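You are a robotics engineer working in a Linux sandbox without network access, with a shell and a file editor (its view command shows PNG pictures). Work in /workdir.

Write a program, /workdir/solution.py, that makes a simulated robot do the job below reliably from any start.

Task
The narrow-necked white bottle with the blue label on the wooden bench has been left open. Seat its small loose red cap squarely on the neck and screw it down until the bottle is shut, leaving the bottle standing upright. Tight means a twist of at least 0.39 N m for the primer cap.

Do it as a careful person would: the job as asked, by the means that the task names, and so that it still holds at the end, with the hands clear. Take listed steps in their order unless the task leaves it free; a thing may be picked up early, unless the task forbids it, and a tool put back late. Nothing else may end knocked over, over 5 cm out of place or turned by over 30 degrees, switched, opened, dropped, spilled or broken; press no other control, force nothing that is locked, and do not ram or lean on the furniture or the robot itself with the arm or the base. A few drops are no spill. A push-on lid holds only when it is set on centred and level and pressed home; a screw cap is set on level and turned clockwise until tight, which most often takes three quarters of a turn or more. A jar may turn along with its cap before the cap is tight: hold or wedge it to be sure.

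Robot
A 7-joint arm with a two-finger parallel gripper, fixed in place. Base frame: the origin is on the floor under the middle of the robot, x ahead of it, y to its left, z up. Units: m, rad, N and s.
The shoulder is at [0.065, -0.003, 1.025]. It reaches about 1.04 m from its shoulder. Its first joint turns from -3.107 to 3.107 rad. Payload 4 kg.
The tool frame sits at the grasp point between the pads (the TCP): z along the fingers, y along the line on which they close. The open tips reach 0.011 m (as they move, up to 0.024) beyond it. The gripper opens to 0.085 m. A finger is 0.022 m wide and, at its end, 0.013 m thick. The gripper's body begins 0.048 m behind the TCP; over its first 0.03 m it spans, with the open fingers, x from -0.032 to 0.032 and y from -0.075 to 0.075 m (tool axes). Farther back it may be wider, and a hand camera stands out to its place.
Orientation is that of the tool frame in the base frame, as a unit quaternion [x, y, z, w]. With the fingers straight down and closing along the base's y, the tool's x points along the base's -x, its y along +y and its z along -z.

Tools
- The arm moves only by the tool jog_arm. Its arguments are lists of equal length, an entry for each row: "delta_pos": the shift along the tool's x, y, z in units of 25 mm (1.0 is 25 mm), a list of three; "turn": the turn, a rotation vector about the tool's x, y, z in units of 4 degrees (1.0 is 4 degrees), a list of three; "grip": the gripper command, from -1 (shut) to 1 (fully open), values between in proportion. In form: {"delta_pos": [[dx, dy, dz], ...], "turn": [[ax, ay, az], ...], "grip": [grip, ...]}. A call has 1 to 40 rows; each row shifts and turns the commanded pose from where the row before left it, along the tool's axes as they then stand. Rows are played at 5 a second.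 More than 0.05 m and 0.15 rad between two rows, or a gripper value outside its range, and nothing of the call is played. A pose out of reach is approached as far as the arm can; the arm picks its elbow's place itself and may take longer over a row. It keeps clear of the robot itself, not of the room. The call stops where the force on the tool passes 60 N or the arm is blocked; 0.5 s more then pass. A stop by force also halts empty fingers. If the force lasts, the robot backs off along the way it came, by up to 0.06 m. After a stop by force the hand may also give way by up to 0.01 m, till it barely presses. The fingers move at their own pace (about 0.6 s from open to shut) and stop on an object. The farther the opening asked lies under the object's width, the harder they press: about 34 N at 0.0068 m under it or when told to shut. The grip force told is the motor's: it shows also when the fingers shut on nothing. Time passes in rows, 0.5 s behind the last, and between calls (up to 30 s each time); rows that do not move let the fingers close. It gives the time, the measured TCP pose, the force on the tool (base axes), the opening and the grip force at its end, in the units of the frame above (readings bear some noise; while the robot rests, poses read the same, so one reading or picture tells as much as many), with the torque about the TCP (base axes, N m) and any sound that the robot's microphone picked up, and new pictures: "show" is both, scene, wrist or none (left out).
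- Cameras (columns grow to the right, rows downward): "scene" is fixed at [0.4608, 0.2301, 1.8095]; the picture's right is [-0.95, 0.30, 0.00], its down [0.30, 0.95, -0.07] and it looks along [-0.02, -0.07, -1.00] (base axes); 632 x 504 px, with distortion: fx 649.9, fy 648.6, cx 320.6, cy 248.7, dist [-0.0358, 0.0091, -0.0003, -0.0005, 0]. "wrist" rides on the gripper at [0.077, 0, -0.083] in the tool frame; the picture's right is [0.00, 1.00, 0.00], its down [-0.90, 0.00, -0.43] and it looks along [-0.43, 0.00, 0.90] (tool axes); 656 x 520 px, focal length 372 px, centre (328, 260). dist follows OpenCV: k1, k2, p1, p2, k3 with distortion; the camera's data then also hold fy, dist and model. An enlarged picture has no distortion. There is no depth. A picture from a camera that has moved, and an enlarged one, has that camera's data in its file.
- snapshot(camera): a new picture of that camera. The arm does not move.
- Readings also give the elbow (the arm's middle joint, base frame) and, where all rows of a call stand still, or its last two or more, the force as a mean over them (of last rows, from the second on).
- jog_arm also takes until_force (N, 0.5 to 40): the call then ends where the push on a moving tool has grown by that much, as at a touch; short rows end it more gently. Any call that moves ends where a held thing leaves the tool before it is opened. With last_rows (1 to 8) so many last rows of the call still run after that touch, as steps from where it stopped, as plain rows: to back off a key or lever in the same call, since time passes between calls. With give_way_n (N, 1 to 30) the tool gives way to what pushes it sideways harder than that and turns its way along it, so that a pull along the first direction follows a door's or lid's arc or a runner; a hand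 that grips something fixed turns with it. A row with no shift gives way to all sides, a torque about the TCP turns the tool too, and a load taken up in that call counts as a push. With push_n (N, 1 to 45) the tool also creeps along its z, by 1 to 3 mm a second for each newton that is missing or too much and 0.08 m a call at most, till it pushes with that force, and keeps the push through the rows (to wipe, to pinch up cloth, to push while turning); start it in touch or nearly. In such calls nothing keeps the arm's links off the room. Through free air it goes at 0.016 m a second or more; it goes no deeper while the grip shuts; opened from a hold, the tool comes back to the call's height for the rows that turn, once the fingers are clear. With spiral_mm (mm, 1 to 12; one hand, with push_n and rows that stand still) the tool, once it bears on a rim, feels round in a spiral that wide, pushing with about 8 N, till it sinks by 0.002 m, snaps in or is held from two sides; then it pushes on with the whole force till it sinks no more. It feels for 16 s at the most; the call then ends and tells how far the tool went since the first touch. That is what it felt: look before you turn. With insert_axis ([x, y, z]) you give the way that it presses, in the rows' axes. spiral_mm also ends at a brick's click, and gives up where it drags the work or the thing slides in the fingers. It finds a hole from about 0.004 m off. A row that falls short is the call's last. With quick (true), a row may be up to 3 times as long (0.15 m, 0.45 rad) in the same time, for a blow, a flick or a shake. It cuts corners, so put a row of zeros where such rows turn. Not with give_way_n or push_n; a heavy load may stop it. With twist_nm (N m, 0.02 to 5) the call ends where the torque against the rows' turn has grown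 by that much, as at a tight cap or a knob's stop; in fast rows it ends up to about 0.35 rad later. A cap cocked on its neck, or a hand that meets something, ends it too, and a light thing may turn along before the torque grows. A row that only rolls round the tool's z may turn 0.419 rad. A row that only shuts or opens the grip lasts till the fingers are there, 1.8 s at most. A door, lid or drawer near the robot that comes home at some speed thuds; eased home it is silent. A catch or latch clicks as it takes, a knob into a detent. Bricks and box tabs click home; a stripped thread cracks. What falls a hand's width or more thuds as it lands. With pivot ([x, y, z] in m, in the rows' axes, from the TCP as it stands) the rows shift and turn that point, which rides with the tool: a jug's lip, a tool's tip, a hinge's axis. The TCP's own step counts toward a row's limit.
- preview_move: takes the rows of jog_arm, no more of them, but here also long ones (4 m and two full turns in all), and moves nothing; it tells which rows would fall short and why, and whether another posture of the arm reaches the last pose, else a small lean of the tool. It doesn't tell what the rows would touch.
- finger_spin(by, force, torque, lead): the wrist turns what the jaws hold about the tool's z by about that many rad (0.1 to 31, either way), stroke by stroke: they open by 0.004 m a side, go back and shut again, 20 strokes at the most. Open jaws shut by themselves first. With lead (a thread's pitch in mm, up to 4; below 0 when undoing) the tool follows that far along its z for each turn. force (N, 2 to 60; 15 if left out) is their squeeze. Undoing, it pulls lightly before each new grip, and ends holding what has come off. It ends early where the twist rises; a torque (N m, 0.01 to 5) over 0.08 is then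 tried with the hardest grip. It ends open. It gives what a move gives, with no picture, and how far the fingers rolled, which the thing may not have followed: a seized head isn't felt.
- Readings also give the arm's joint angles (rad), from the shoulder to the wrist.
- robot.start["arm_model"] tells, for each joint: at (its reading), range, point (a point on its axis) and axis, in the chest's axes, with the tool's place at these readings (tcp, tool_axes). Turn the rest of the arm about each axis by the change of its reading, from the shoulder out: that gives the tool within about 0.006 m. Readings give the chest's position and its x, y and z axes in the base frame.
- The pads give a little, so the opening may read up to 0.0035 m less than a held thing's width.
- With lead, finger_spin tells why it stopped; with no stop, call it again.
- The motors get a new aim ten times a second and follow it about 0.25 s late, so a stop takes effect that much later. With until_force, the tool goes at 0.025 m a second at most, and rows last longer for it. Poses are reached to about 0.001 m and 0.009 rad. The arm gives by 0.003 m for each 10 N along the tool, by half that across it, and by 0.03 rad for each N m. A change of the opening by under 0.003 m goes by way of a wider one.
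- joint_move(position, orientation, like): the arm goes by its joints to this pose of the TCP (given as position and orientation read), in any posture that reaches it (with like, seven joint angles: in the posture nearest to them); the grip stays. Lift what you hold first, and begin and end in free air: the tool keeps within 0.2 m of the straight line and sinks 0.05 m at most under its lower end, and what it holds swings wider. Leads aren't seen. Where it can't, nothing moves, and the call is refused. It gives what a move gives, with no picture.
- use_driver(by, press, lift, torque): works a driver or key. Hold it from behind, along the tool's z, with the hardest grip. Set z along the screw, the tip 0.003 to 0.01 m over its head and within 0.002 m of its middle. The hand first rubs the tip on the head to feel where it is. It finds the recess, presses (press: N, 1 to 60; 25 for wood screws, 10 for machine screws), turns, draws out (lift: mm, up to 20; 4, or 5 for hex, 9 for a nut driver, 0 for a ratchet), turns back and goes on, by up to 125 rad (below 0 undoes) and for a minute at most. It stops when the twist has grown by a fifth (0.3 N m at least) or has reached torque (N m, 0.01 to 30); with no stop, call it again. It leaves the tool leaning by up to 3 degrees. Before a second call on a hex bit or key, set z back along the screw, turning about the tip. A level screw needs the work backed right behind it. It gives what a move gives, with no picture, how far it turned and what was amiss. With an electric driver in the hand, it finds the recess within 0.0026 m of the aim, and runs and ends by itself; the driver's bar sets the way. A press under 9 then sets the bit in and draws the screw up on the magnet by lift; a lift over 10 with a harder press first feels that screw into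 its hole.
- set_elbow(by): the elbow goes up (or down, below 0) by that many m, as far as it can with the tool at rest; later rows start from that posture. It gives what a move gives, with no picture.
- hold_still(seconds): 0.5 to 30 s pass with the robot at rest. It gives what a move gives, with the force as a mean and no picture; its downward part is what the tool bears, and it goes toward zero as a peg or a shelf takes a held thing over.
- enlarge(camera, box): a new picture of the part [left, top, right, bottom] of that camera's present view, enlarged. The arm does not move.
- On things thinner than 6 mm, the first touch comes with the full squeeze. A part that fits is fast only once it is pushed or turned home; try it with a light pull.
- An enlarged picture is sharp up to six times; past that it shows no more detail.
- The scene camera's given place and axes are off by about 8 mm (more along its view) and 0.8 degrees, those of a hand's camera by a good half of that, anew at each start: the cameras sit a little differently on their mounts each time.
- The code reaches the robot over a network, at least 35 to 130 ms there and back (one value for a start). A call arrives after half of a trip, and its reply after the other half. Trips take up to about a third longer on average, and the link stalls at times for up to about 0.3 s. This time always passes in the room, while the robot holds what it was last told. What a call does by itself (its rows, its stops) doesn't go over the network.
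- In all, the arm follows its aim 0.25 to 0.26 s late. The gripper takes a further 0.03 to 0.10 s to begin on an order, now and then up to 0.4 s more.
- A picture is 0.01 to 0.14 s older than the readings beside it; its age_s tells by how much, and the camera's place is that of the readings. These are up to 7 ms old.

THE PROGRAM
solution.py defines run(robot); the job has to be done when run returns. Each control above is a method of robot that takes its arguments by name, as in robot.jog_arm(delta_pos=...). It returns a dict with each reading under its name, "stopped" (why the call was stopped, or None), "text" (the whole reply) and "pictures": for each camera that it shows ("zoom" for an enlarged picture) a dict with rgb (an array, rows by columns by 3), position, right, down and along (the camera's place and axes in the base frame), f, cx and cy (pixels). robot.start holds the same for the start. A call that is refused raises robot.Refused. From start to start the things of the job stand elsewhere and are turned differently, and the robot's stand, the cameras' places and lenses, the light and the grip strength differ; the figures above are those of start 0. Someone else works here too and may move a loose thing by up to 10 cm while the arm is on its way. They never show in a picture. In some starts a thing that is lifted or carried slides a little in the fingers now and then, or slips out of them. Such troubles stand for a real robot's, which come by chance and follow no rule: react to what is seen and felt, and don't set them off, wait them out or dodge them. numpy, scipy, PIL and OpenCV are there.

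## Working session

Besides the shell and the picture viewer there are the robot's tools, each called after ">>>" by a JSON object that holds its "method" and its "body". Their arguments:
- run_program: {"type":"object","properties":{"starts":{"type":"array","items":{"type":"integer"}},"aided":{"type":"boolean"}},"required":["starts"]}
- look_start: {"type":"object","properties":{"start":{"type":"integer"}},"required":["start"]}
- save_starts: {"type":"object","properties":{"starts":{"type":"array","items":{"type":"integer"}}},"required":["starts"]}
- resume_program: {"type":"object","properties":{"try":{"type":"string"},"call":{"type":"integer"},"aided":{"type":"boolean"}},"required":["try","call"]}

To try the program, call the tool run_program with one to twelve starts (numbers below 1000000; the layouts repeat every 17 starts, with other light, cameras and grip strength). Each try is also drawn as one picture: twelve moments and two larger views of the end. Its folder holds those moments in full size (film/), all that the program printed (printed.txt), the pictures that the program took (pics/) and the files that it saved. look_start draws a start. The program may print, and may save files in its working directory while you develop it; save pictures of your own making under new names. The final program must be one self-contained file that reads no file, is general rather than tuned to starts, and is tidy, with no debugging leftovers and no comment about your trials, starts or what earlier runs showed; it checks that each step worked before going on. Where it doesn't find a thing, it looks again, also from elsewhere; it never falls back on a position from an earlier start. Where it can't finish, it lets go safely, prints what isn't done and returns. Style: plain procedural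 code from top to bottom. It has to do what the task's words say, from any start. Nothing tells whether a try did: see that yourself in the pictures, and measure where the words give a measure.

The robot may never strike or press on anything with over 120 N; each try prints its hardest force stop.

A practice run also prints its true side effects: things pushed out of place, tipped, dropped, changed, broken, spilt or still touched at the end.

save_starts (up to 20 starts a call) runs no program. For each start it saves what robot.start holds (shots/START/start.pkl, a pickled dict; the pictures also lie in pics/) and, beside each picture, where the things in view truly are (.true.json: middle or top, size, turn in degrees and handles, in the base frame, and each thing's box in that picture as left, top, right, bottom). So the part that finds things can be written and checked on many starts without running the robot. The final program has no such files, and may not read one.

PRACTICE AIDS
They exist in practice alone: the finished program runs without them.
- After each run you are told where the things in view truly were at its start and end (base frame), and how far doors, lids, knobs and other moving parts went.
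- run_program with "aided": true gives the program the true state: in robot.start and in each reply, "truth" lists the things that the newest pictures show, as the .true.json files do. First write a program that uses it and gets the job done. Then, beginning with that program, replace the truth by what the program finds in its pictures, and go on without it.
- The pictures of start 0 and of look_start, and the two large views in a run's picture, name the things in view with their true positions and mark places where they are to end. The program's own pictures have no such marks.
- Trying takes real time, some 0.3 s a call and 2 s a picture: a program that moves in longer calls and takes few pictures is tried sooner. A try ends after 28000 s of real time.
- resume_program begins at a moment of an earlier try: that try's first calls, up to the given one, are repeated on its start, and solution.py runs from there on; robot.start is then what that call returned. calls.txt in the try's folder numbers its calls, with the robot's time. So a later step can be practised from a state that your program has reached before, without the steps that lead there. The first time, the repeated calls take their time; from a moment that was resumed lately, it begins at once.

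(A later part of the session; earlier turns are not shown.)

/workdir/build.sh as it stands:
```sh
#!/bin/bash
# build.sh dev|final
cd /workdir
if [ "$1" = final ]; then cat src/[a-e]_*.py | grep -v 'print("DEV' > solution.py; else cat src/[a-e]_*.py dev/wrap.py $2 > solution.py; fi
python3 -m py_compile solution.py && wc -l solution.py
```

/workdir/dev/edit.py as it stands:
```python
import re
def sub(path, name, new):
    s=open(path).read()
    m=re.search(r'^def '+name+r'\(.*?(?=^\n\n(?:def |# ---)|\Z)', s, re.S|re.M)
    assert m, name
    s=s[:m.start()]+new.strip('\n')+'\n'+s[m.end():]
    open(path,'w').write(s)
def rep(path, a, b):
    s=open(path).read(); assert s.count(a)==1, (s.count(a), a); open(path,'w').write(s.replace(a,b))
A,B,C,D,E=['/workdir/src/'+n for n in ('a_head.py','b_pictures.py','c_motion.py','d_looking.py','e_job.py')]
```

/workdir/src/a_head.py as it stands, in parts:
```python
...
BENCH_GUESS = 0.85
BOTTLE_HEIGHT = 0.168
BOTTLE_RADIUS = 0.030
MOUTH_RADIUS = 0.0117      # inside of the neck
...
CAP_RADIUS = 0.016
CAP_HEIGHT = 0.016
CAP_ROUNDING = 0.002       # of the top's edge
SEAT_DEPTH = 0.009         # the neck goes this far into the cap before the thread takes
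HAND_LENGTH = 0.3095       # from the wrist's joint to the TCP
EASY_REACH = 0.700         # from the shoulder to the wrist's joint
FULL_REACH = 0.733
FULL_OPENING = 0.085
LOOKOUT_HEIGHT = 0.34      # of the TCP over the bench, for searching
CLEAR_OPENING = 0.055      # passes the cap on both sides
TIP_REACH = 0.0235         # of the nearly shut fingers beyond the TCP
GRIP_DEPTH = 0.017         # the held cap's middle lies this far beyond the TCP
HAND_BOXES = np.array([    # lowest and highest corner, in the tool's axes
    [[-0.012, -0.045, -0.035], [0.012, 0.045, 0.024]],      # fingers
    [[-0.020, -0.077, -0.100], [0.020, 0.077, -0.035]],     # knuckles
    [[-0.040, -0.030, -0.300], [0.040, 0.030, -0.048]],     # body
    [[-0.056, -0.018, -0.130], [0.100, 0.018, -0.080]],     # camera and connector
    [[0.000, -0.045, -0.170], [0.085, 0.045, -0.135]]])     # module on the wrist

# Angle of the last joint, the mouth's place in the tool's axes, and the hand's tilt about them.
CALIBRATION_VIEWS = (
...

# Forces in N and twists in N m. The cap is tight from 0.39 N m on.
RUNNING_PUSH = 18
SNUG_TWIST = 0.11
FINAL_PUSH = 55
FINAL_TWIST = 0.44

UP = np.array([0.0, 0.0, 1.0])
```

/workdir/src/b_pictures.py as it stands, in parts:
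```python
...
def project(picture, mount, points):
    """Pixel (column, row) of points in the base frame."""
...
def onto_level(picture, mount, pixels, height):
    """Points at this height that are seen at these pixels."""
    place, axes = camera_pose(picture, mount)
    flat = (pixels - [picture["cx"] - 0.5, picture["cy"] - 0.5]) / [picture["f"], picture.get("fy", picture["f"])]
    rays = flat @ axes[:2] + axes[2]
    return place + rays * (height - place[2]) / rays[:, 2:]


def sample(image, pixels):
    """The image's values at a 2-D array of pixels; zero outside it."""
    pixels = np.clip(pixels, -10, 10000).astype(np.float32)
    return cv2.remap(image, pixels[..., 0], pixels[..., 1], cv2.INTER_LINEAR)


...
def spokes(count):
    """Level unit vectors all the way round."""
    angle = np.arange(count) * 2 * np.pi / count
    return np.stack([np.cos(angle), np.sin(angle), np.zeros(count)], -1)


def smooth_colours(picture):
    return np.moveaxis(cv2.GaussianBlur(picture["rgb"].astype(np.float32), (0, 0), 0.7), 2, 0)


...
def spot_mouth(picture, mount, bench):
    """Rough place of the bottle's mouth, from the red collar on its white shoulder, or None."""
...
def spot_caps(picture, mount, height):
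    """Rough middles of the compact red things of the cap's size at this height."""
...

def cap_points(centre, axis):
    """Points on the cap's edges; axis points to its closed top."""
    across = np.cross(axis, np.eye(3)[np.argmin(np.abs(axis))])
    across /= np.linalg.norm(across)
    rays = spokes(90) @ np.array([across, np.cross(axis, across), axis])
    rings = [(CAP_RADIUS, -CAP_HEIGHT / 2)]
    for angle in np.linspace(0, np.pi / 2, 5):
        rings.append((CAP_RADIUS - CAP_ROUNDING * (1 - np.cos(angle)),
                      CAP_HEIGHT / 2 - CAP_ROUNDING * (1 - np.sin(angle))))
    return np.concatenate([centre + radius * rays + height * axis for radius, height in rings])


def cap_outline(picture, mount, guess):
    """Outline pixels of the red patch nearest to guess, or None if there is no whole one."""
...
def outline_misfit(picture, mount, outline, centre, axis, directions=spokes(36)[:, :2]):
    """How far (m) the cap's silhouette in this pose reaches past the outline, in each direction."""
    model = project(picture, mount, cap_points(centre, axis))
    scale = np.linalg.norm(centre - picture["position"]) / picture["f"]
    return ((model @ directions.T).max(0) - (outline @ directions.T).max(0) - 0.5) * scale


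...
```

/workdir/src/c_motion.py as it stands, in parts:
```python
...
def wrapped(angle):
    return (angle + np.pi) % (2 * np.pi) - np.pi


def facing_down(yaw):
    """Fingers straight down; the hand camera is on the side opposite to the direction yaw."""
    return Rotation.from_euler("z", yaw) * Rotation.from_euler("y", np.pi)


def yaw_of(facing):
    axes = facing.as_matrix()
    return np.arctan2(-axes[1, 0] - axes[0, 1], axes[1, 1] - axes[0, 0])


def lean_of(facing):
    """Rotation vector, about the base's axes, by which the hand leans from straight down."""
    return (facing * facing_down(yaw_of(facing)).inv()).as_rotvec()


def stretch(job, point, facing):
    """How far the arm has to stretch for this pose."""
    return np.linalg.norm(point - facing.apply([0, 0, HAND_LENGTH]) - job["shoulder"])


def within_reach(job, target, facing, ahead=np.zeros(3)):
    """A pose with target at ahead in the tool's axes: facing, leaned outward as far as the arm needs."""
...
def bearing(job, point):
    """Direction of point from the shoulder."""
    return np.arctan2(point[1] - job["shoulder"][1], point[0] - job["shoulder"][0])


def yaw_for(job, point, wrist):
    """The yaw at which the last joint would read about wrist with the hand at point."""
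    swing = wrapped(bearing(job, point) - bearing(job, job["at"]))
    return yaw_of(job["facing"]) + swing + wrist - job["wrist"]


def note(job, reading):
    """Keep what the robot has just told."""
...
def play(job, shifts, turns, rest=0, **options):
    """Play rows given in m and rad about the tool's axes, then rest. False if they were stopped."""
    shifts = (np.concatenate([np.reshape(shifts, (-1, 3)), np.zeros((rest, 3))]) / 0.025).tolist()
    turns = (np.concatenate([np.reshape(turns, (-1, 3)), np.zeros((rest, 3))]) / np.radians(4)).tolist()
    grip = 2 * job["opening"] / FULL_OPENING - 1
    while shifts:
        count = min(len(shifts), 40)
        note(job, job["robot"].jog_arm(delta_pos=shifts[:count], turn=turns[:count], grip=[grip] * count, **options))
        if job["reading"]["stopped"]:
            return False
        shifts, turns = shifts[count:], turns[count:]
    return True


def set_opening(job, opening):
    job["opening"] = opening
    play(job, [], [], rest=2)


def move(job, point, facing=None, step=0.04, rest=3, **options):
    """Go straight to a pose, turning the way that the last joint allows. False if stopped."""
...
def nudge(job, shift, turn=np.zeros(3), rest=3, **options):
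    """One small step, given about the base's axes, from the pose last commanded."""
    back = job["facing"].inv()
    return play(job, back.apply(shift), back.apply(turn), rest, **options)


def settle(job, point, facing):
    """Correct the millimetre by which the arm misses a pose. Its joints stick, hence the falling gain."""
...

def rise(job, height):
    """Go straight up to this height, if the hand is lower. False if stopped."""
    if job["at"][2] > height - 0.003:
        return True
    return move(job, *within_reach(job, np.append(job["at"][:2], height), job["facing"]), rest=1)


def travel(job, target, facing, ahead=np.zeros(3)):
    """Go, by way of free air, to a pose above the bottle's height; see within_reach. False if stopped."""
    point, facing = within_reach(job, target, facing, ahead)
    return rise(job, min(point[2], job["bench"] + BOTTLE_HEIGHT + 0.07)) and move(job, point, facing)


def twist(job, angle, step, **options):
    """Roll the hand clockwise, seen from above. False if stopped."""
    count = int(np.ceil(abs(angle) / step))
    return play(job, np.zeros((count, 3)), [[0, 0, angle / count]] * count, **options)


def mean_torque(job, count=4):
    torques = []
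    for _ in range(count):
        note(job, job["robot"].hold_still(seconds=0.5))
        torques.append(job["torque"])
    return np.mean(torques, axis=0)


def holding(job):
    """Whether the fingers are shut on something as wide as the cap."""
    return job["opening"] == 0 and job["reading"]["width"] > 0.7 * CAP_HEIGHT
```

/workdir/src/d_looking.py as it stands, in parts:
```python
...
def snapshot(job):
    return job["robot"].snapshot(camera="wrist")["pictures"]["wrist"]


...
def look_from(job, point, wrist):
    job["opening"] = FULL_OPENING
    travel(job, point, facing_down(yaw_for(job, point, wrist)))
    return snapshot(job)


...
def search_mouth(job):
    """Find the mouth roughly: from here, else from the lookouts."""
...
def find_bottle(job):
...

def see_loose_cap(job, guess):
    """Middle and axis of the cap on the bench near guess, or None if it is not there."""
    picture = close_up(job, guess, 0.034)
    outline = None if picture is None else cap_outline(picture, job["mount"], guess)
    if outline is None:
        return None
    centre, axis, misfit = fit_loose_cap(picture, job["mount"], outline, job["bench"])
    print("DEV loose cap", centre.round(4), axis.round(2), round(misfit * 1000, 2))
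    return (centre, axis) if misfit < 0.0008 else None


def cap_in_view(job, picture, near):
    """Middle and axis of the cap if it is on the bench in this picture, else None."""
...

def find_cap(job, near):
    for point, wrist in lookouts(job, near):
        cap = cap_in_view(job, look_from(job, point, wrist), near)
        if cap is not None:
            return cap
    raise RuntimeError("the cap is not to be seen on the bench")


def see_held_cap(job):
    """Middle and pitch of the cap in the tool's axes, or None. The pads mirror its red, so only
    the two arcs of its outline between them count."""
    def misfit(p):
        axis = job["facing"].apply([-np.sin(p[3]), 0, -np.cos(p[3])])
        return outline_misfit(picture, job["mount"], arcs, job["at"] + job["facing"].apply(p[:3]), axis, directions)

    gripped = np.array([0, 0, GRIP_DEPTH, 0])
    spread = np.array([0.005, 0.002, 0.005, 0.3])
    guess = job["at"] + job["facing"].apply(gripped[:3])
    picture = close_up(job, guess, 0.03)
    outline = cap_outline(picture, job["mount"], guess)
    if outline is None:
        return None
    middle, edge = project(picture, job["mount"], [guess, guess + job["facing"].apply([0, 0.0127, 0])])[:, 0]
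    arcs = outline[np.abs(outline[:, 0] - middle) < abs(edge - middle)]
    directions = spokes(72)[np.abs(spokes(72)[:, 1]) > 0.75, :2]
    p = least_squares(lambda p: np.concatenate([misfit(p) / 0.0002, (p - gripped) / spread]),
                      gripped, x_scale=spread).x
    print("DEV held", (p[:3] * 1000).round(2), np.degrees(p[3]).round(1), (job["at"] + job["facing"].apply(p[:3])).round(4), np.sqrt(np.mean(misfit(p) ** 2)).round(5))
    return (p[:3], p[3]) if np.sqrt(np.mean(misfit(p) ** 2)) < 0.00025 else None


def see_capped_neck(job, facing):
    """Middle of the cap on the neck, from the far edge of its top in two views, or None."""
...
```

View /workdir/dev/a.png

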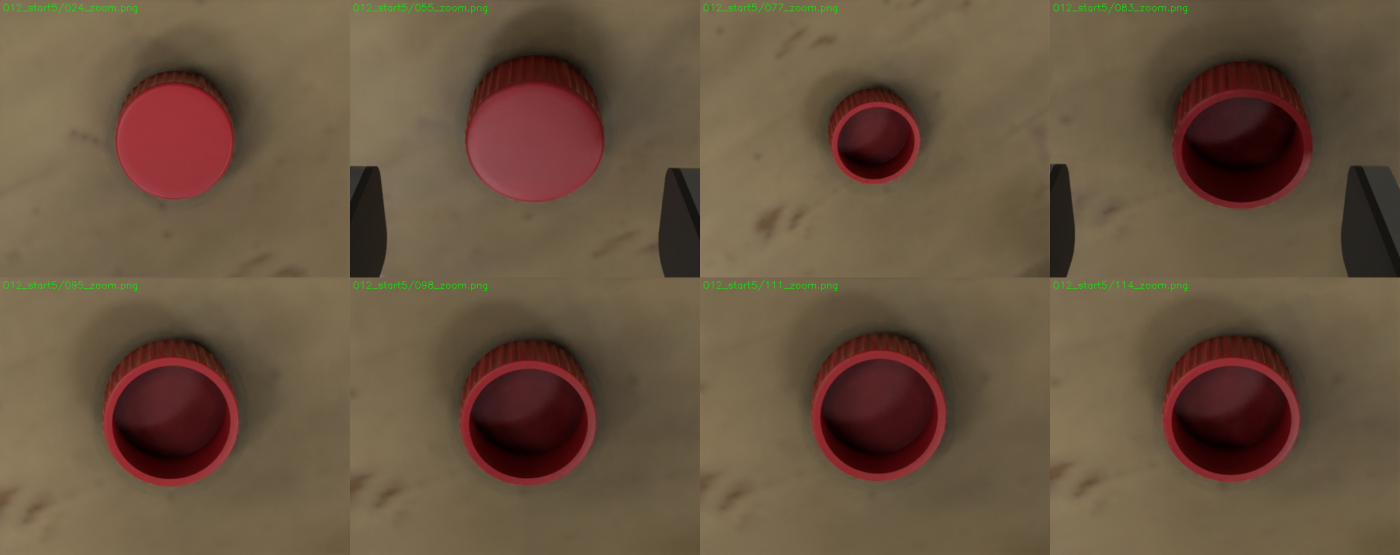

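```bash
cd /workdir; cp -r src dev/src_012; python3 - <<'E'
exec(open('/workdir/dev/edit.py').read())
# ---- head
rep(A,'''EASY_REACH = 0.700         # from the shoulder to the wrist's joint
FULL_REACH = 0.733
''','''EASY_REACH = 0.700         # from the shoulder to the wrist's joint
FULL_REACH = 0.720         # farther out, the arm is too straight to press well
''')
rep(A,'''GRIP_DEPTH = 0.017 ''','''FINGER_WIDTH = 0.022
GRIP_DEPTH = 0.017 ''')
rep(A,'''# Angle of the last joint, the mouth's''','''# Pitches of the hand about its closing line, in rad; above zero the camera's side goes up.
GRASP_PITCHES = np.radians([0, 10, -10, 20, -20, 30, -30, 40])
LOWEST_PITCH = np.radians(-35)
HIGHEST_PITCH = np.radians(53)

# Angle of the last joint, the mouth's''')
# ---- pictures
sub(B,'cap_points','''
def spokes_about(axis, count):
    """Unit vectors square to axis, all the way round."""
    across = np.cross(axis, np.eye(3)[np.argmin(np.abs(axis))])
    across /= np.linalg.norm(across)
    return spokes(count) @ np.array([across, np.cross(axis, across), axis])


def cap_points(centre, axis):
    """Points on the cap's edges; axis points to its closed top."""
    rays = spokes_about(axis, 90)
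    rings = [(CAP_RADIUS, -CAP_HEIGHT / 2)]
    for angle in np.linspace(0, np.pi / 2, 5):
        rings.append((CAP_RADIUS - CAP_ROUNDING * (1 - np.cos(angle)),
                      CAP_HEIGHT / 2 - CAP_ROUNDING * (1 - np.sin(angle))))
    return np.concatenate([centre + radius * rays + height * axis for radius, height in rings])
''')
sub(B,'fit_loose_cap','''
def looks_hollow(picture, mount, middle):
    """Whether the cap's upper face, with this middle, is a bright rim around a dark inside."""
    def ring(inner, outer):
        points = middle + np.linspace(inner, outer, 9)[:, None, None] * spokes(36)
        return sample(smooth_colours(picture)[0], project(picture, mount, points))

    ratio = np.median(ring(0.009, 0.012).mean(0) / (ring(0.013, 0.016).max(0) + 1))
    print("DEV hollow", round(float(ratio), 2))
    return ratio < 0.75


def fit_loose_cap(picture, mount, outline, bench):
    """Middle, axis and misfit (m) of a cap that stands or lies on the bench with this outline."""
    def pose(p):
        if len(p) == 2:
            return np.array([p[0], p[1], bench + CAP_HEIGHT / 2]), standing
        return np.array([p[0], p[1], bench + CAP_RADIUS]), np.array([np.cos(p[2]), np.sin(p[2]), 0])

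    def fit(start):
        return least_squares(lambda p: 1000 * outline_misfit(picture, mount, outline, *pose(p)), start,
                             x_scale=[0.001, 0.001, 0.1][:len(start)], max_nfev=15)

    x, y, _ = onto_level(picture, mount, outline, bench + CAP_HEIGHT / 2).mean(0)
    standing = UP
    if looks_hollow(picture, mount, np.append(fit([x, y]).x, bench + CAP_HEIGHT)):
        standing = -UP
    starts = [[x, y]] + [[x, y, heading] for heading in np.arange(6) * np.pi / 3]
    best = min(map(fit, starts), key=lambda result: result.cost)
    return (*pose(best.x), np.sqrt(np.mean(best.fun ** 2)) / 1000)
''')
# ---- motion
rep(C,'''def facing_down(yaw):
    """Fingers straight down; the hand camera is on the side opposite to the direction yaw."""
    return Rotation.from_euler("z", yaw) * Rotation.from_euler("y", np.pi)
''','''def facing_down(yaw, pitch=0.0):
    """Fingers down, with the hand camera on the side opposite to the direction yaw."""
    return Rotation.from_euler("z", yaw) * Rotation.from_euler("y", np.pi + pitch)
''')
rep(C,'''then rest. False if they were stopped."""''','''then rest. False if they ended early."""''')
rep(C,'''        if job["reading"]["stopped"]:
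''','''        if job["reading"]["stopped"] or "out of reach" in job["reading"]["text"]:
''')
sub(C,'travel','''
def raise_elbow(job):
    """Take, in free air, the posture with the elbow on top, which leaves all joints room to move."""
    rise(job, job["bench"] + LOOKOUT_HEIGHT)
    outward = bearing(job, job["at"])
    wrist = np.clip(wrapped(yaw_of(job["facing"]) - outward - np.pi), -2.4, 2.4)
    point, facing = within_reach(job, job["at"], facing_down(outward + np.pi + wrist))
    try:
        note(job, job["robot"].joint_move(position=point.tolist(), orientation=facing.as_quat().tolist(),
                                          like=[outward, 0.3, 0.0, 1.2, 0.0, 1.7, float(wrist)]))
    except job["robot"].Refused:
        note(job, job["robot"].set_elbow(by=0.3))


def travel(job, target, facing, ahead=np.zeros(3)):
    """Go, by way of free air, to a pose above the bottle's height; see within_reach. False if not there."""
    point, facing = within_reach(job, target, facing, ahead)
    for again in (False, True):
        if again:
            raise_elbow(job)
        rise(job, min(point[2], job["bench"] + BOTTLE_HEIGHT + 0.07))
        if job["reading"]["stopped"]:
            return False
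        if move(job, point, facing):
            return True
        if job["reading"]["stopped"]:
            return False
    return False
''')
sub(C,'rise','''
def rise(job, height):
    """Go straight up to this height, if the hand is lower. False if stopped."""
    if job["at"][2] > height - 0.003:
        return True
    return move(job, *within_reach(job, np.append(job["at"][:2], height), job["facing"]), rest=1)
''')
sub(C,'travel','''
def travel(job, target, facing, ahead=np.zeros(3)):
    """Go, by way of free air, to a pose above the bottle's height; see within_reach. False if not there."""
    point, facing = within_reach(job, target, facing, ahead)
    if rise(job, min(point[2], job["bench"] + BOTTLE_HEIGHT + 0.07)) and move(job, point, facing):
        return True
    if job["reading"]["stopped"]:
        return False
    raise_elbow(job)
    return move(job, point, facing)
''')
# ---- looking
rep(D,'''    job["opening"] = FULL_OPENING
    travel(job, point''','''    travel(job, point''')
rep(D,'''def find_cap(job, near):
''','''def find_cap(job, near):
    job["opening"] = FULL_OPENING
''')
rep(D,'''def see_loose_cap(job, guess):''','''def over_mouth(job, wrist):
    """Bring the hand over the open bottle, wherever it is by now, and measure its mouth."""
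    for _ in range(5):
        travel(job, job["mouth"], facing_down(yaw_for(job, job["mouth"], wrist)), [0.02, 0, 0.07])
        if job["opening"] == 0 and not holding(job):
            return
        expected = job["mouth"]
        if see_mouth(job, 0.006) is None:
            rise(job, job["bench"] + LOOKOUT_HEIGHT)
            search_mouth(job)
        elif np.linalg.norm(job["mouth"] - expected) < 0.01:
            return
    raise RuntimeError("the bottle's mouth could not be measured")


def see_loose_cap(job, guess):''')
rep(D,'''    gripped = np.array([0, 0, GRIP_DEPTH, 0])
''','''    gripped = job["gripped"]
''')
rep(D,'''    outline = cap_outline(picture, job["mount"], guess)
    if outline is None:
        return None
    middle, edge''','''    outline = None if picture is None else cap_outline(picture, job["mount"], guess)
    if outline is None:
        return None
    middle, edge''')
E
cat > src/e_job.py <<'E'


# ---------------------------------------------------------------- fetching the cap

def clearance(job, point, facing):
    """Gap between the bottle and the hand in this pose."""
    heights = np.linspace(0, BOTTLE_HEIGHT, 29)
    radii = np.where(heights < BOTTLE_HEIGHT - 0.02, BOTTLE_RADIUS, CAP_RADIUS)
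    spine = facing.inv().apply(job["mouth"] - (BOTTLE_HEIGHT - heights)[:, None] * UP - point)
    outside = np.maximum(np.maximum(HAND_BOXES[:, :1] - spine, spine - HAND_BOXES[:, 1:]), 0)
    return (np.linalg.norm(outside, axis=-1) - radii).min()


def grasp_point(centre, facing):
    """Where the TCP goes to grip a cap at centre, with the fingers' lowest corner just over its foot."""
    down = facing.inv().apply(-UP)
    point = centre - facing.apply([0.007 * down[0], 0, GRIP_DEPTH])
    lowest = point[2] - TIP_REACH * down[2] - FINGER_WIDTH / 2 * abs(down[0])
    return point + max(0, centre[2] - CAP_HEIGHT / 2 + 0.0015 - lowest) * UP


def grasp_facing(job, centre, axis, pitches):
    """How to turn the hand at the cap: within reach, clear of the bottle, as upright as can be,
    and with its bulk toward the robot. A lying cap is taken with its top toward the camera."""
    def merit(facing):
        point = grasp_point(centre, facing)
        gap = clearance(job, point, facing)
        bulk = point + facing.apply([0.03, 0, -0.15]) - job["shoulder"]
        return (min(gap, 0.015) + 0.2 * min(gap, 0.03) - 0.1 * np.linalg.norm(bulk[:2])
                - 0.04 * np.linalg.norm(lean_of(facing)) - 5 * max(0, stretch(job, point, facing) - FULL_REACH))

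    yaws = [yaw_for(job, centre, wrist) for wrist in np.linspace(-2.6, 2.6, 53)]
    if abs(axis[2]) < 0.5:
        yaws = [yaw_for(job, centre, wrist) for wrist in np.linspace(-2.8, 2.8, 113)]
        yaws = [min(yaws, key=lambda yaw: np.cos(yaw) * axis[0] + np.sin(yaw) * axis[1])]
    return max((facing_down(yaw, pitch) for yaw in yaws for pitch in pitches), key=merit)


def grip(job, centre, facing):
    """Lower the open fingers beside the cap or the neck and shut them. False if they did not get it."""
    point = grasp_point(centre, facing)
    if not move(job, point + 0.002 * UP, facing, step=0.004, until_force=5):
        return False
    settle(job, point, facing)
    set_opening(job, 0)
    if 2 * MOUTH_RADIUS < job["reading"]["width"] < 2 * CAP_RADIUS + 0.004:
        down = facing.inv().apply(-UP)
        job["gripped"] = np.append(facing.inv().apply(centre - point), np.arcsin(down[0]))
        return True
    set_opening(job, CLEAR_OPENING)
    return False


def pick_cap(job, centre, axis):
    """Take the cap from the bench, looking again on the way. Gives its axis, or None if it got away."""
    for _ in range(3):
        facing = grasp_facing(job, centre, axis, [LOWEST_PITCH] if axis[2] < -0.5 else GRASP_PITCHES)
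        travel(job, np.append(centre[:2], job["mouth"][2] + 0.08), facing_down(yaw_of(facing)))
        picture = snapshot(job)
        mouth = spot_mouth(picture, job["mount"], job["bench"])
        bottle_moved = mouth is not None and np.linalg.norm(mouth - job["mouth"]) > 0.01
        if bottle_moved:
            job["mouth"] = mouth
        cap = cap_in_view(job, picture, centre)
        if cap is None:
            return None
        cap_moved = np.linalg.norm(cap[0] - centre) > 0.01 or cap[1] @ axis < 0.9
        centre, axis = cap
        if not (bottle_moved or cap_moved):
            break
    else:
        return None

    job["opening"] = CLEAR_OPENING
    travel(job, np.append(centre[:2], job["mouth"][2] + 0.08), facing) if lean_of(facing).round(3).any() else None
    if not move(job, grasp_point(centre, facing) + 0.03 * UP, facing, until_force=4):
        return None
    cap = see_loose_cap(job, centre)
    if cap is None or np.linalg.norm(cap[0] - centre) > 0.008 or abs(cap[1][2] - axis[2]) > 0.5:
        return None
    if job["free spot"] is None or np.linalg.norm((job["free spot"] - job["mouth"])[:2]) < 0.09:
        job["free spot"] = np.append(cap[0][:2], job["bench"] + CAP_HEIGHT / 2)
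    return axis if grip(job, cap[0], facing) else None


def put_cap_down(job, pitch):
    """Set the held cap on the free spot of the bench, with the hand at this pitch, and let go."""
    facing = grasp_facing(job, job["free spot"], UP, [pitch])
    point = grasp_point(job["free spot"], facing)
    if (travel(job, np.append(point[:2], job["mouth"][2] + 0.08), facing)
            and move(job, point + 0.025 * UP, facing, until_force=4)):
        move(job, point - 0.002 * UP, facing, step=0.0015, until_force=2)
    set_opening(job, CLEAR_OPENING)


# ---------------------------------------------------------------- the bottle's place

def working_stretch(job, mouth):
    """How far the arm stretches with its fingertips on the cap, for a bottle with its mouth there."""
    return stretch(job, mouth + (CAP_HEIGHT - SEAT_DEPTH + TIP_REACH) * UP, facing_down(0))


def bring_bottle_closer(job, cap):
    """Lift the bottle a little by its neck and set it down within the arm's reach, away from the cap."""
    over_mouth(job, 0.0)
    shifts = [length * way for length in np.arange(0.01, 0.2, 0.005) for way in spokes(36)]
    shifts = [shift for shift in shifts if working_stretch(job, job["mouth"] + shift) < FULL_REACH - 0.012]
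    way = np.linspace(0.2, 1, 5)[:, None]
    shift = max(shifts, key=lambda shift: 3 * min(np.linalg.norm((job["mouth"] + way * shift - cap)[:, :2], axis=1).min(),
                                                  0.08) - np.linalg.norm(shift))
    neck = job["mouth"] - CAP_HEIGHT / 2 * UP
    _, facing = within_reach(job, neck, facing_down(bearing(job, neck) + np.pi), [0, 0, GRIP_DEPTH])
    job["opening"] = CLEAR_OPENING
    move(job, grasp_point(neck, facing) + 0.025 * UP, facing)
    if grip(job, neck, facing):
        point = job["at"]
        if move(job, point + 0.005 * UP, step=0.003) and move(job, point + shift + 0.005 * UP, step=0.005):
            move(job, point + shift - 0.002 * UP, step=0.001, until_force=3)
        job["mouth"] = job["mouth"] + np.append((job["at"] - point)[:2], 0)
        set_opening(job, CLEAR_OPENING)


# ---------------------------------------------------------------- seating the cap

def lower_onto_neck(job, point, facing):
    """Feel the cap down over the neck; at point its edge is level with the mouth. False if it won't go."""
    if not move(job, point + 0.008 * UP, facing, step=0.004, until_force=3):
        return False
    settle(job, point + 0.006 * UP, facing)
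    for _ in range(5):
        for _ in range(18):
            if not holding(job) or job["force"][2] > 1.5 or point[2] - job["at"][2] > SEAT_DEPTH + 0.004:
                break
            nudge(job, np.append(0.4 * (point - job["at"])[:2], -0.0013))
        depth = point[2] - job["at"][2]
        print("DEV lowered", round(depth * 1000, 1), job["force"], point.round(4))
        if not holding(job) or job["force"][2] <= 1.5 or depth < -0.003:
            return False
        if depth > SEAT_DEPTH - 0.004:
            return True
        # The cap bears on one side of the rim, and that is the way it has to go.
        torque = mean_torque(job)
        nudge(job, 0.005 * UP)
        side = np.cross(UP, torque - mean_torque(job))
        point = point + 0.0006 * side / max(np.linalg.norm(side), 0.02)
        settle(job, point + 0.003 * UP, facing)
    return False


def seating_pose(job, middle, pitch):
    """The pose that holds the cap level with its edge at the mouth, with the least roll of the wrist."""
    edge = middle + Rotation.from_rotvec([0, pitch, 0]).apply([0, 0, CAP_HEIGHT / 2])
    for wrist in sorted(np.append(np.linspace(-2.6, 2.6, 27), job["wrist"]), key=lambda w: abs(w - job["wrist"])):
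        facing = facing_down(yaw_for(job, job["mouth"], wrist), -pitch if abs(pitch) > 0.03 else 0)
        point = job["mouth"] - facing.apply(edge)
        if stretch(job, point, facing) < FULL_REACH:
            break
    return point, facing


def seat_cap(job):
    """Carry the held cap to the bottle and leave it on the neck. False if it is not there in the end."""
    wrist = np.clip(job["wrist"], -2.6, 2.6)
    for _ in range(4):
        over_mouth(job, wrist)
        if not holding(job) or working_stretch(job, job["mouth"]) > FULL_REACH:
            break
        held = see_held_cap(job)
        if held is None:
            wrist -= np.copysign(0.6, wrist)
            continue
        job["gripped"] = np.append(*held)
        if lower_onto_neck(job, *seating_pose(job, *held)):
            set_opening(job, CLEAR_OPENING)
            return True
    if holding(job):
        put_cap_down(job, -job["gripped"][3])
        return False
    job["opening"] = CLEAR_OPENING
    return (np.linalg.norm((job["at"] - job["mouth"])[:2]) < 0.04
            and see_capped_neck(job, facing_down(yaw_of(job["facing"]))) is not None)


def put_cap_on(job):
    """Bring the cap from the bench to the neck. One that lies wrong is turned over, a quarter at a time."""
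    for _ in range(12):
        centre, axis = find_cap(job, job["at"])
        if working_stretch(job, job["mouth"]) > FULL_REACH:
            bring_bottle_closer(job, centre)
            continue
        axis = pick_cap(job, centre, axis)
        if axis is None:
            continue
        if axis[2] < 0.5:
            put_cap_down(job, HIGHEST_PITCH)
        elif seat_cap(job):
            return
    raise RuntimeError("the cap could not be set on the bottle")


# ---------------------------------------------------------------- screwing it down

def over_capped_neck(job, wrist):
    """Bring the open hand over the cap on the neck. Gives the cap's middle and the hand's facing, or None."""
    for _ in range(3):
        facing = facing_down(yaw_for(job, job["mouth"], wrist))
        centre = see_capped_neck(job, facing)
        if centre is not None:
            job["mouth"] = np.append(centre[:2], job["mouth"][2])
            return centre, facing
        rise(job, job["bench"] + LOOKOUT_HEIGHT)
        spots = spot_caps(snapshot(job), job["mount"], job["mouth"][2])
        spots = [spot for spot in spots if np.linalg.norm(spot - job["mouth"]) < 0.15]
        job["mouth"] = min(spots, key=lambda spot: np.linalg.norm(spot - job["mouth"]), default=job["mouth"])
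    return None


def ease(job, deeper=0.0, **options):
    """Give way to the sideways force and stand the hand upright, so that it presses straight down."""
    shift = np.append(0.00025 * job["force"][:2], -deeper)
    nudge(job, shift, 0.7 * np.cross(job["facing"].apply(UP), -UP), **options)


def turn_until_snug(job):
    """Turn the gripped cap as far as the wrist goes. A light push keeps the bottle from turning along.
    Gives the angle turned and whether the cap got snug."""
    play(job, [], [], rest=6, push_n=RUNNING_PUSH)
    turned, snug = 0.0, False
    while not snug and job["wrist"] > -2.2 and turned < 2 * np.pi:
        ease(job, push_n=RUNNING_PUSH)
        before = yaw_of(job["facing"])
        snug = not twist(job, 0.7, 0.12, push_n=RUNNING_PUSH, twist_nm=SNUG_TWIST)
        turned += wrapped(before - yaw_of(job["facing"]))
    if not snug:
        play(job, [], [], rest=5, push_n=1)
    return turned, snug


def take_cap_off(job, turned):
    """Turn the gripped cap back and lift it off. False, with the fingers open, if the bottle came along."""
    twist(job, -turned - 0.3, 0.12, push_n=8)
    play(job, [], [], rest=5, push_n=1)
    point = job["at"]
    move(job, point + 0.012 * UP, step=0.002, rest=8)
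    if job["force"][2] > -1.1:
        return True
    move(job, point, step=0.002, until_force=3)
    set_opening(job, CLEAR_OPENING)
    return False


def run_down(job):
    """Screw the cap down until it is snug. False if it is no longer on the neck."""
    total = 0.0
    for _ in range(6):
        seen = over_capped_neck(job, 2.6)
        if seen is None:
            return False
        if not grip(job, *seen):
            continue
        turned, snug = turn_until_snug(job)
        total += turned
        print("DEV turned", round(np.degrees(turned)), snug)
        if snug and total < LEAST_TURN:
            # It binds too soon, so it sits cocked and has to be set on anew.
            if take_cap_off(job, turned) and not seat_cap(job):
                return False
            total = 0.0
            continue
        set_opening(job, CLEAR_OPENING)
        if snug:
            return True
    raise RuntimeError("the cap does not run down its thread")


def press_on_cap(job, centre, facing):
    """Set the fingertips on the cap's top and build up the push by which the bench holds the bottle."""
    set_opening(job, 0.008)
    point = centre + (CAP_HEIGHT / 2 + TIP_REACH + 0.004) * UP
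    move(job, point, facing, step=0.01)
    settle(job, point, facing)
    play(job, [], [], rest=8, push_n=15)
    if abs(job["at"][2] - point[2] + 0.004) > 0.006 or job["force"][2] < 3:
        return False
    for push in (30, 30, 45, 45, 45):
        ease(job, rest=5, push_n=push)
    for _ in range(10):
        missing = FINAL_PUSH - job["force"][2]
        if abs(missing) < 1 and np.linalg.norm(job["force"][:2]) < 1 or missing > 20:
            break
        ease(job, deeper=0.00026 * missing)
    return job["force"][2] > FINAL_PUSH - 4


def tighten(job):
    """Twist the snug cap with the pressing fingertips until the wrist feels that it is tight."""
    for _ in range(4):
        seen = over_capped_neck(job, np.clip(job["wrist"], -1.5, 2.5))
        if seen is None:
            raise RuntimeError("the cap is not to be seen on the bottle")
        tight = False
        if press_on_cap(job, *seen):
            before = mean_torque(job)[2]
            if twist(job, 0.26, 0.04, twist_nm=FINAL_TWIST):
                tight = mean_torque(job, 8)[2] - before > TIGHT_TWIST + 0.02
                print("DEV slipping twist", job["torque"], before)
            else:
                tight = "torque" in str(job["reading"]["stopped"])
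        rise(job, job["mouth"][2] + 0.075)
        set_opening(job, CLEAR_OPENING)
        if tight:
            return
    raise RuntimeError("the cap is on, but the twist that makes it tight was not reached")


# ---------------------------------------------------------------- the job

def close_bottle(job):
    raise_elbow(job)
    find_bottle(job)
    for _ in range(3):
        put_cap_on(job)
        if run_down(job):
            break
        over_mouth(job, np.clip(job["wrist"], -2.6, 2.6))
    else:
        raise RuntimeError("the cap does not stay on the neck")
    tighten(job)
    if over_capped_neck(job, job["wrist"]) is None:
        raise RuntimeError("the bottle is not to be seen standing with its cap on")


def run(robot):
    job = {"robot": robot, "mount": np.zeros(6), "bench": BENCH_GUESS, "opening": FULL_OPENING, "free spot": None}
    note(job, robot.start)
    joints = robot.start["arm_model"]["point"]
    job["shoulder"] = np.add(robot.start["chest position"], [joints[0][0], joints[0][1], joints[1][2]])
    mouth = spot_mouth(robot.start["pictures"]["wrist"], job["mount"], job["bench"])
    job["mouth"] = job["at"] if mouth is None else mouth
    try:
        close_bottle(job)
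        print("Done: the cap is on and tight.")
    except (RuntimeError, robot.Refused) as trouble:
        print(f"Not done: {trouble}.")
        if holding(job) and job["free spot"] is not None:
            put_cap_down(job, -job["gripped"][3])
    rise(job, job["bench"] + LOOKOUT_HEIGHT)
E
python3 - <<'E'
exec(open('/workdir/dev/edit.py').read())
rep(A,'''# Forces in N and twists in N m. The cap is tight from 0.39 N m on.
''','''LEAST_TURN = np.radians(150)    # a cap that runs true turns farther than this before it is snug

# Forces in N and twists in N m.
''')
rep(A,'''FINAL_TWIST = 0.44
''','''TIGHT_TWIST = 0.39
FINAL_TWIST = 0.44
''')
rep(E,'''    travel(job, np.append(centre[:2], job["mouth"][2] + 0.08), facing) if lean_of(facing).round(3).any() else None
''','''    if np.linalg.norm(lean_of(facing)) > 0.1:
        travel(job, np.append(centre[:2], job["mouth"][2] + 0.08), facing)
''')
E
cat > dev/wrap.py <<'E'


# ================= DEV LOGGING =================
import builtins as _bi, traceback as _tb
_run = run
_LOG = []
def print(*a):
    _LOG.append(" ".join(str(x) for x in a))
def _truth(r):
    T = {t["name"]: t for t in (r.get("truth") or [])}
    out = [(n[7:], T[n]["centre"], T[n]["yaw"], T[n]["tilt"]) for n in ("primer bottle", "primer cap") if n in T]
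    return f" TRUE {out}" if out else ""
_EV = []
_CNT = {}
class _Spy:
    def __init__(self, robot):
        self._r = robot; self.start = robot.start; self.Refused = robot.Refused; self.n = 0; self.t = 0
    def __getattr__(self, name):
        def call(**kw):
            try:
                r = getattr(self._r, name)(**kw); self.n += 1
            except self.Refused as e:
                _EV.append(f"{self.n}:REFUSED {e}"[:120]); print("REFUSED", name, e); raise
            st = [f.name for f in _tb.extract_stack()[:-1] if f.name in globals() and f.name not in ("run", "play", "close_bottle") and not f.name.startswith("_")]
            where = ">".join(st[-3:])
            opts = {k: v for k, v in kw.items() if k not in ("delta_pos", "turn", "grip", "camera", "box", "position", "orientation", "like")}
            if "position" in r and name != "snapshot":
                F = Rotation.from_quat(r["orientation"]); self.t = r["time"]
                print(f"{self.n} {where} {opts or ''} t={r['time']} p={r['position']} yaw={np.degrees(yaw_of(F)):.1f} lean={np.degrees(F.apply(UP)[:2]).round(1)} F={r.get('mean force', r['ft_force'])} T={r['wrist_torque']} w={r['width']} g={r['grasp_force']} J={np.round(r['joint angles'],2).tolist()}")
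                std = ("time", "position", "orientation", "ft_force", "wrist_torque", "width", "grasp_force", "joint angles", "elbow", "chest", "joints allow", "mean force", "stops so far")
                extra = [l for l in r["text"].split("\n") if not l.startswith(std)]
                if extra:
                    print("    !!", " | ".join(extra)[:300])
                    if "torque grew" not in extra[0]: _EV.append(f"{self.n}:{st[-2] if len(st) > 1 else ''}:" + " | ".join(extra).replace("out of reach, approached as far as the arm can", "OOR")[:70])
            else:
                print(f"{self.n} {where} {name}{_truth(r)}")
            return r
        return call
def _count(name):
    f = globals()[name]
    def _counted(*a, **k):
        _CNT[name] = _CNT.get(name, 0) + 1
        return f(*a, **k)
    globals()[name] = _counted
_cal = calibrate
def calibrate(job):
    ok = _cal(job)
    print("DEV calibrated", ok, job["mouth"].round(4), (job["mount"][:3] * 1000).round(1), np.degrees(job["mount"][3:]).round(2))
    return ok
_fm = fit_mount
def fit_mount(views, mouth):
    out = _fm(views, mouth)
    print("DEV mount", len(views), [len(v[1]) for v in views], out[1].round(4), "misfit", round(out[2] * 1000, 3))
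    return out
_sm = see_mouth
def see_mouth(job, reach):
    out = _sm(job, reach)
    print("DEV mouth", None if out is None else job["mouth"].round(4))
    return out
for _n in ("calibrate", "raise_elbow", "search_mouth", "find_cap", "pick_cap", "put_cap_down", "bring_bottle_closer", "see_held_cap", "lower_onto_neck", "turn_until_snug", "take_cap_off", "press_on_cap"):
    _count(_n)
def run(robot):
    print("start", _truth(robot.start))
    spy = _Spy(robot)
    try:
        _run(spy)
    finally:
        open("log.txt", "w").write("\n".join(_LOG) + "\n")
        once = ("calibrate", "raise_elbow", "search_mouth", "find_cap", "pick_cap", "see_held_cap", "lower_onto_neck", "turn_until_snug", "press_on_cap")
        _bi.print([l for l in _LOG if l.startswith(("Done", "Not done", "DEV turned", "DEV slipping"))], "calls", spy.n, {k: v for k, v in _CNT.items() if v != 1 or k not in once}, _EV[:5])
E
./build.sh dev
```

```text
1048 solution.py
```

>>> {"method": "run_program", "body": {"starts": [1,5,6,16,8,9], "aided": true}}

```text
start 1: the program ran to its end; ended at 183 s after 114 calls; force stops 0; side effects: none; picture: runs/013_start1/film.png
truly, at the start (base frame, m): primer bottle middle [0.46, 0.321, 0.934], turned -97.0 degrees; primer cap middle [0.587, 0.205, 0.858], turned -45.0 degrees
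truly, at the end (base frame, m): primer bottle middle [0.462, 0.32, 0.934], turned -101.0 degrees; primer cap middle [0.462, 0.32, 1.014], turned 72.0 degrees; cement pot middle [0.622, 0.453, 0.875], turned -45.0 degrees; rubber stamp middle [0.693, 0.382, 0.889], turned -45.0 degrees; measuring beaker middle [0.405, 0.585, 0.897], turned -45.0 degrees; roughed shoe middle [0.861, 0.32, 0.998], turned -135.0 degrees; right-foot shoe sole middle [0.235, 0.526, 0.86], turned -42.0 degrees
truly, parts that move: bench scale tare button slides from 0 (shut) to 2 (open) mm: -0 at the start, -0 to -0 on the way, -0 at the end
['DEV turned 249 True', 'Done: the cap is on and tight.'] calls 114 {} []

start 5: the program ran to its end; ended at 338 s after 230 calls; force stops 0; side effects: none; picture: runs/013_start5/film.png
truly, at the start (base frame, m): primer bottle middle [0.275, 0.335, 0.934], turned -136.0 degrees; primer cap middle [0.516, 0.205, 0.858], turned -45.0 degrees
truly, at the end (base frame, m): primer bottle middle [0.274, 0.335, 0.934], turned -143.0 degrees; primer cap middle [0.274, 0.335, 1.014], turned 77.0 degrees; measuring beaker middle [0.419, 0.501, 0.897], turned -45.0 degrees; right-foot shoe sole middle [0.165, 0.526, 0.86], turned -42.0 degrees; cement pot middle [0.551, 0.453, 0.875], turned -45.0 degrees
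truly, parts that move: bench scale tare button slides from 0 (shut) to 2 (open) mm: -0 at the start, -0 to -0 on the way, -0 at the end; bench supply switch turns from 0 (shut) to 90 (open) degrees: 90 at the start, 90 to 90 on the way, 90 at the end; solvent spray trigger turns from 0 (shut) to 20 (open) degrees: -0 at the start, -0 to -0 on the way, -0 at the end; wire wheel turns from 0 (shut) to 360 (open) degrees: 0 at the start, 0 to 0 on the way, 0 at the end; rougher switch turns from 0 (shut) to 60 (open) degrees: 0 at the start, 0 to 0 on the way, 0 at the end
['DEV turned 249 True', 'DEV slipping twist [-0.08 -0.01  0.04] -0.0024999999999999996', 'Done: the cap is on and tight.'] calls 224 {'raise_elbow': 7, 'search_mouth': 4, 'see_held_cap': 2, 'lower_onto_neck': 2, 'press_on_cap': 2} ["29:travel:OOR: row 5 (row 5: the arm would meet the robot's body; short by 0.034", '30:REFUSED it found no way there; nothing moved', '31:travel:OOR: row 1', "34:travel:OOR: row 2 (row 2: the arm would meet the robot's body; short by 0.033", '34:REFUSED it found no way there; nothing moved']

start 6: the program ran to its end; ended at 201 s after 127 calls; force stops 0; side effects: none; picture: runs/013_start6/film.png
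truly, at the start (base frame, m): primer bottle middle [0.515, 0.299, 0.934], turned -45.0 degrees; primer cap middle [0.658, 0.205, 0.858], turned -45.0 degrees
truly, at the end (base frame, m): primer bottle middle [0.517, 0.297, 0.934], turned -55.0 degrees; primer cap middle [0.517, 0.297, 1.014], turned 63.0 degrees; cement pot middle [0.693, 0.453, 0.875], turned -45.0 degrees; rubber stamp middle [0.764, 0.382, 0.889], turned -45.0 degrees; measuring beaker middle [0.474, 0.586, 0.897], turned -45.0 degrees; right-foot shoe sole middle [0.306, 0.526, 0.86], turned -42.0 degrees
truly, parts that move: bench supply switch turns from 0 (shut) to 90 (open) degrees: 90 at the start, 90 to 90 on the way, 90 at the end; bench scale tare button slides from 0 (shut) to 2 (open) mm: -0 at the start, -0 to -0 on the way, -0 at the end
['DEV turned 255 True', 'Done: the cap is on and tight.'] calls 127 {} []

start 16: the program ran to its end; ended at 206 s after 141 calls; force stops 0; side effects: none; picture: runs/013_start16/film.png
truly, at the start (base frame, m): primer bottle middle [0.597, 0.372, 0.934], turned -21.0 degrees; primer cap middle [0.587, 0.276, 0.858], turned -45.0 degrees
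truly, at the end (base frame, m): primer bottle middle [0.57, 0.362, 0.934], turned -21.0 degrees; primer cap middle [0.57, 0.362, 1.014], turned 109.0 degrees; rubber stamp middle [0.693, 0.453, 0.889], turned -45.0 degrees; roughed shoe middle [0.861, 0.391, 0.998], turned -135.0 degrees; cement pot middle [0.622, 0.524, 0.875], turned -45.0 degrees; measuring beaker middle [0.404, 0.588, 0.897], turned -45.0 degrees; wiping rag middle [0.754, 0.213, 0.851]
truly, parts that move: bench supply switch turns from 0 (shut) to 90 (open) degrees: 90 at the start, 90 to 90 on the way, 90 at the end; solvent spray trigger turns from 0 (shut) to 20 (open) degrees: -0 at the start, -0 to -0 on the way, -0 at the end; bench scale tare button slides from 0 (shut) to 2 (open) mm: -0 at the start, -0 to -0 on the way, -0 at the end
['DEV turned 250 True', 'Done: the cap is on and tight.'] calls 141 {'find_cap': 2, 'bring_bottle_closer': 1, 'see_held_cap': 2} ['36:bring_bottle_closer:stopped in row 12: the force on the tool changed by as much as was ask']

start 8: the program ran to its end; ended at 199 s after 129 calls; force stops 0; side effects: none; picture: runs/013_start8/film.png
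truly, at the start (base frame, m): primer bottle middle [0.55, 0.238, 0.934], turned 70.0 degrees; primer cap middle [0.587, 0.135, 0.858], turned -45.0 degrees
truly, at the end (base frame, m): primer bottle middle [0.549, 0.233, 0.934], turned 65.0 degrees; primer cap middle [0.549, 0.233, 1.014], turned 67.0 degrees; rubber stamp middle [0.693, 0.311, 0.889], turned -45.0 degrees; cement pot middle [0.622, 0.382, 0.875], turned -45.0 degrees; roughed shoe middle [0.861, 0.249, 0.998], turned -135.0 degrees; measuring beaker middle [0.399, 0.442, 0.897], turned -45.0 degrees; wiping rag middle [0.754, 0.072, 0.851]
truly, parts that move: bench supply switch turns from 0 (shut) to 90 (open) degrees: 90 at the start, 90 to 90 on the way, 90 at the end
['DEV turned 250 True', 'Done: the cap is on and tight.'] calls 129 {} []

start 9: the program ran to its end; ended at 178 s after 119 calls; force stops 0; side effects: none; picture: runs/013_start9/film.png
truly, at the start (base frame, m): primer bottle middle [0.522, 0.338, 0.934], turned -144.0 degrees; primer cap middle [0.622, 0.17, 0.858], turned -45.0 degrees
truly, at the end (base frame, m): primer bottle middle [0.518, 0.335, 0.934], turned -147.0 degrees; primer cap middle [0.518, 0.335, 1.014], turned 76.0 degrees; cement pot middle [0.657, 0.417, 0.875], turned -45.0 degrees; rubber stamp middle [0.728, 0.347, 0.889], turned -45.0 degrees; roughed shoe middle [0.897, 0.285, 0.998], turned -135.0 degrees; measuring beaker middle [0.378, 0.612, 0.897], turned -45.0 degrees; bench scale tare button middle [0.544, 0.622, 0.869], slid to -0.0 (shut 0.0, open 0.002); right-foot shoe sole middle [0.271, 0.491, 0.86], turned -42.0 degrees
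truly, parts that move: bench scale tare button slides from 0 (shut) to 2 (open) mm: -0 at the start, -0 to -0 on the way, -0 at the end
['DEV turned 247 True', 'Done: the cap is on and tight.'] calls 119 {} []
```

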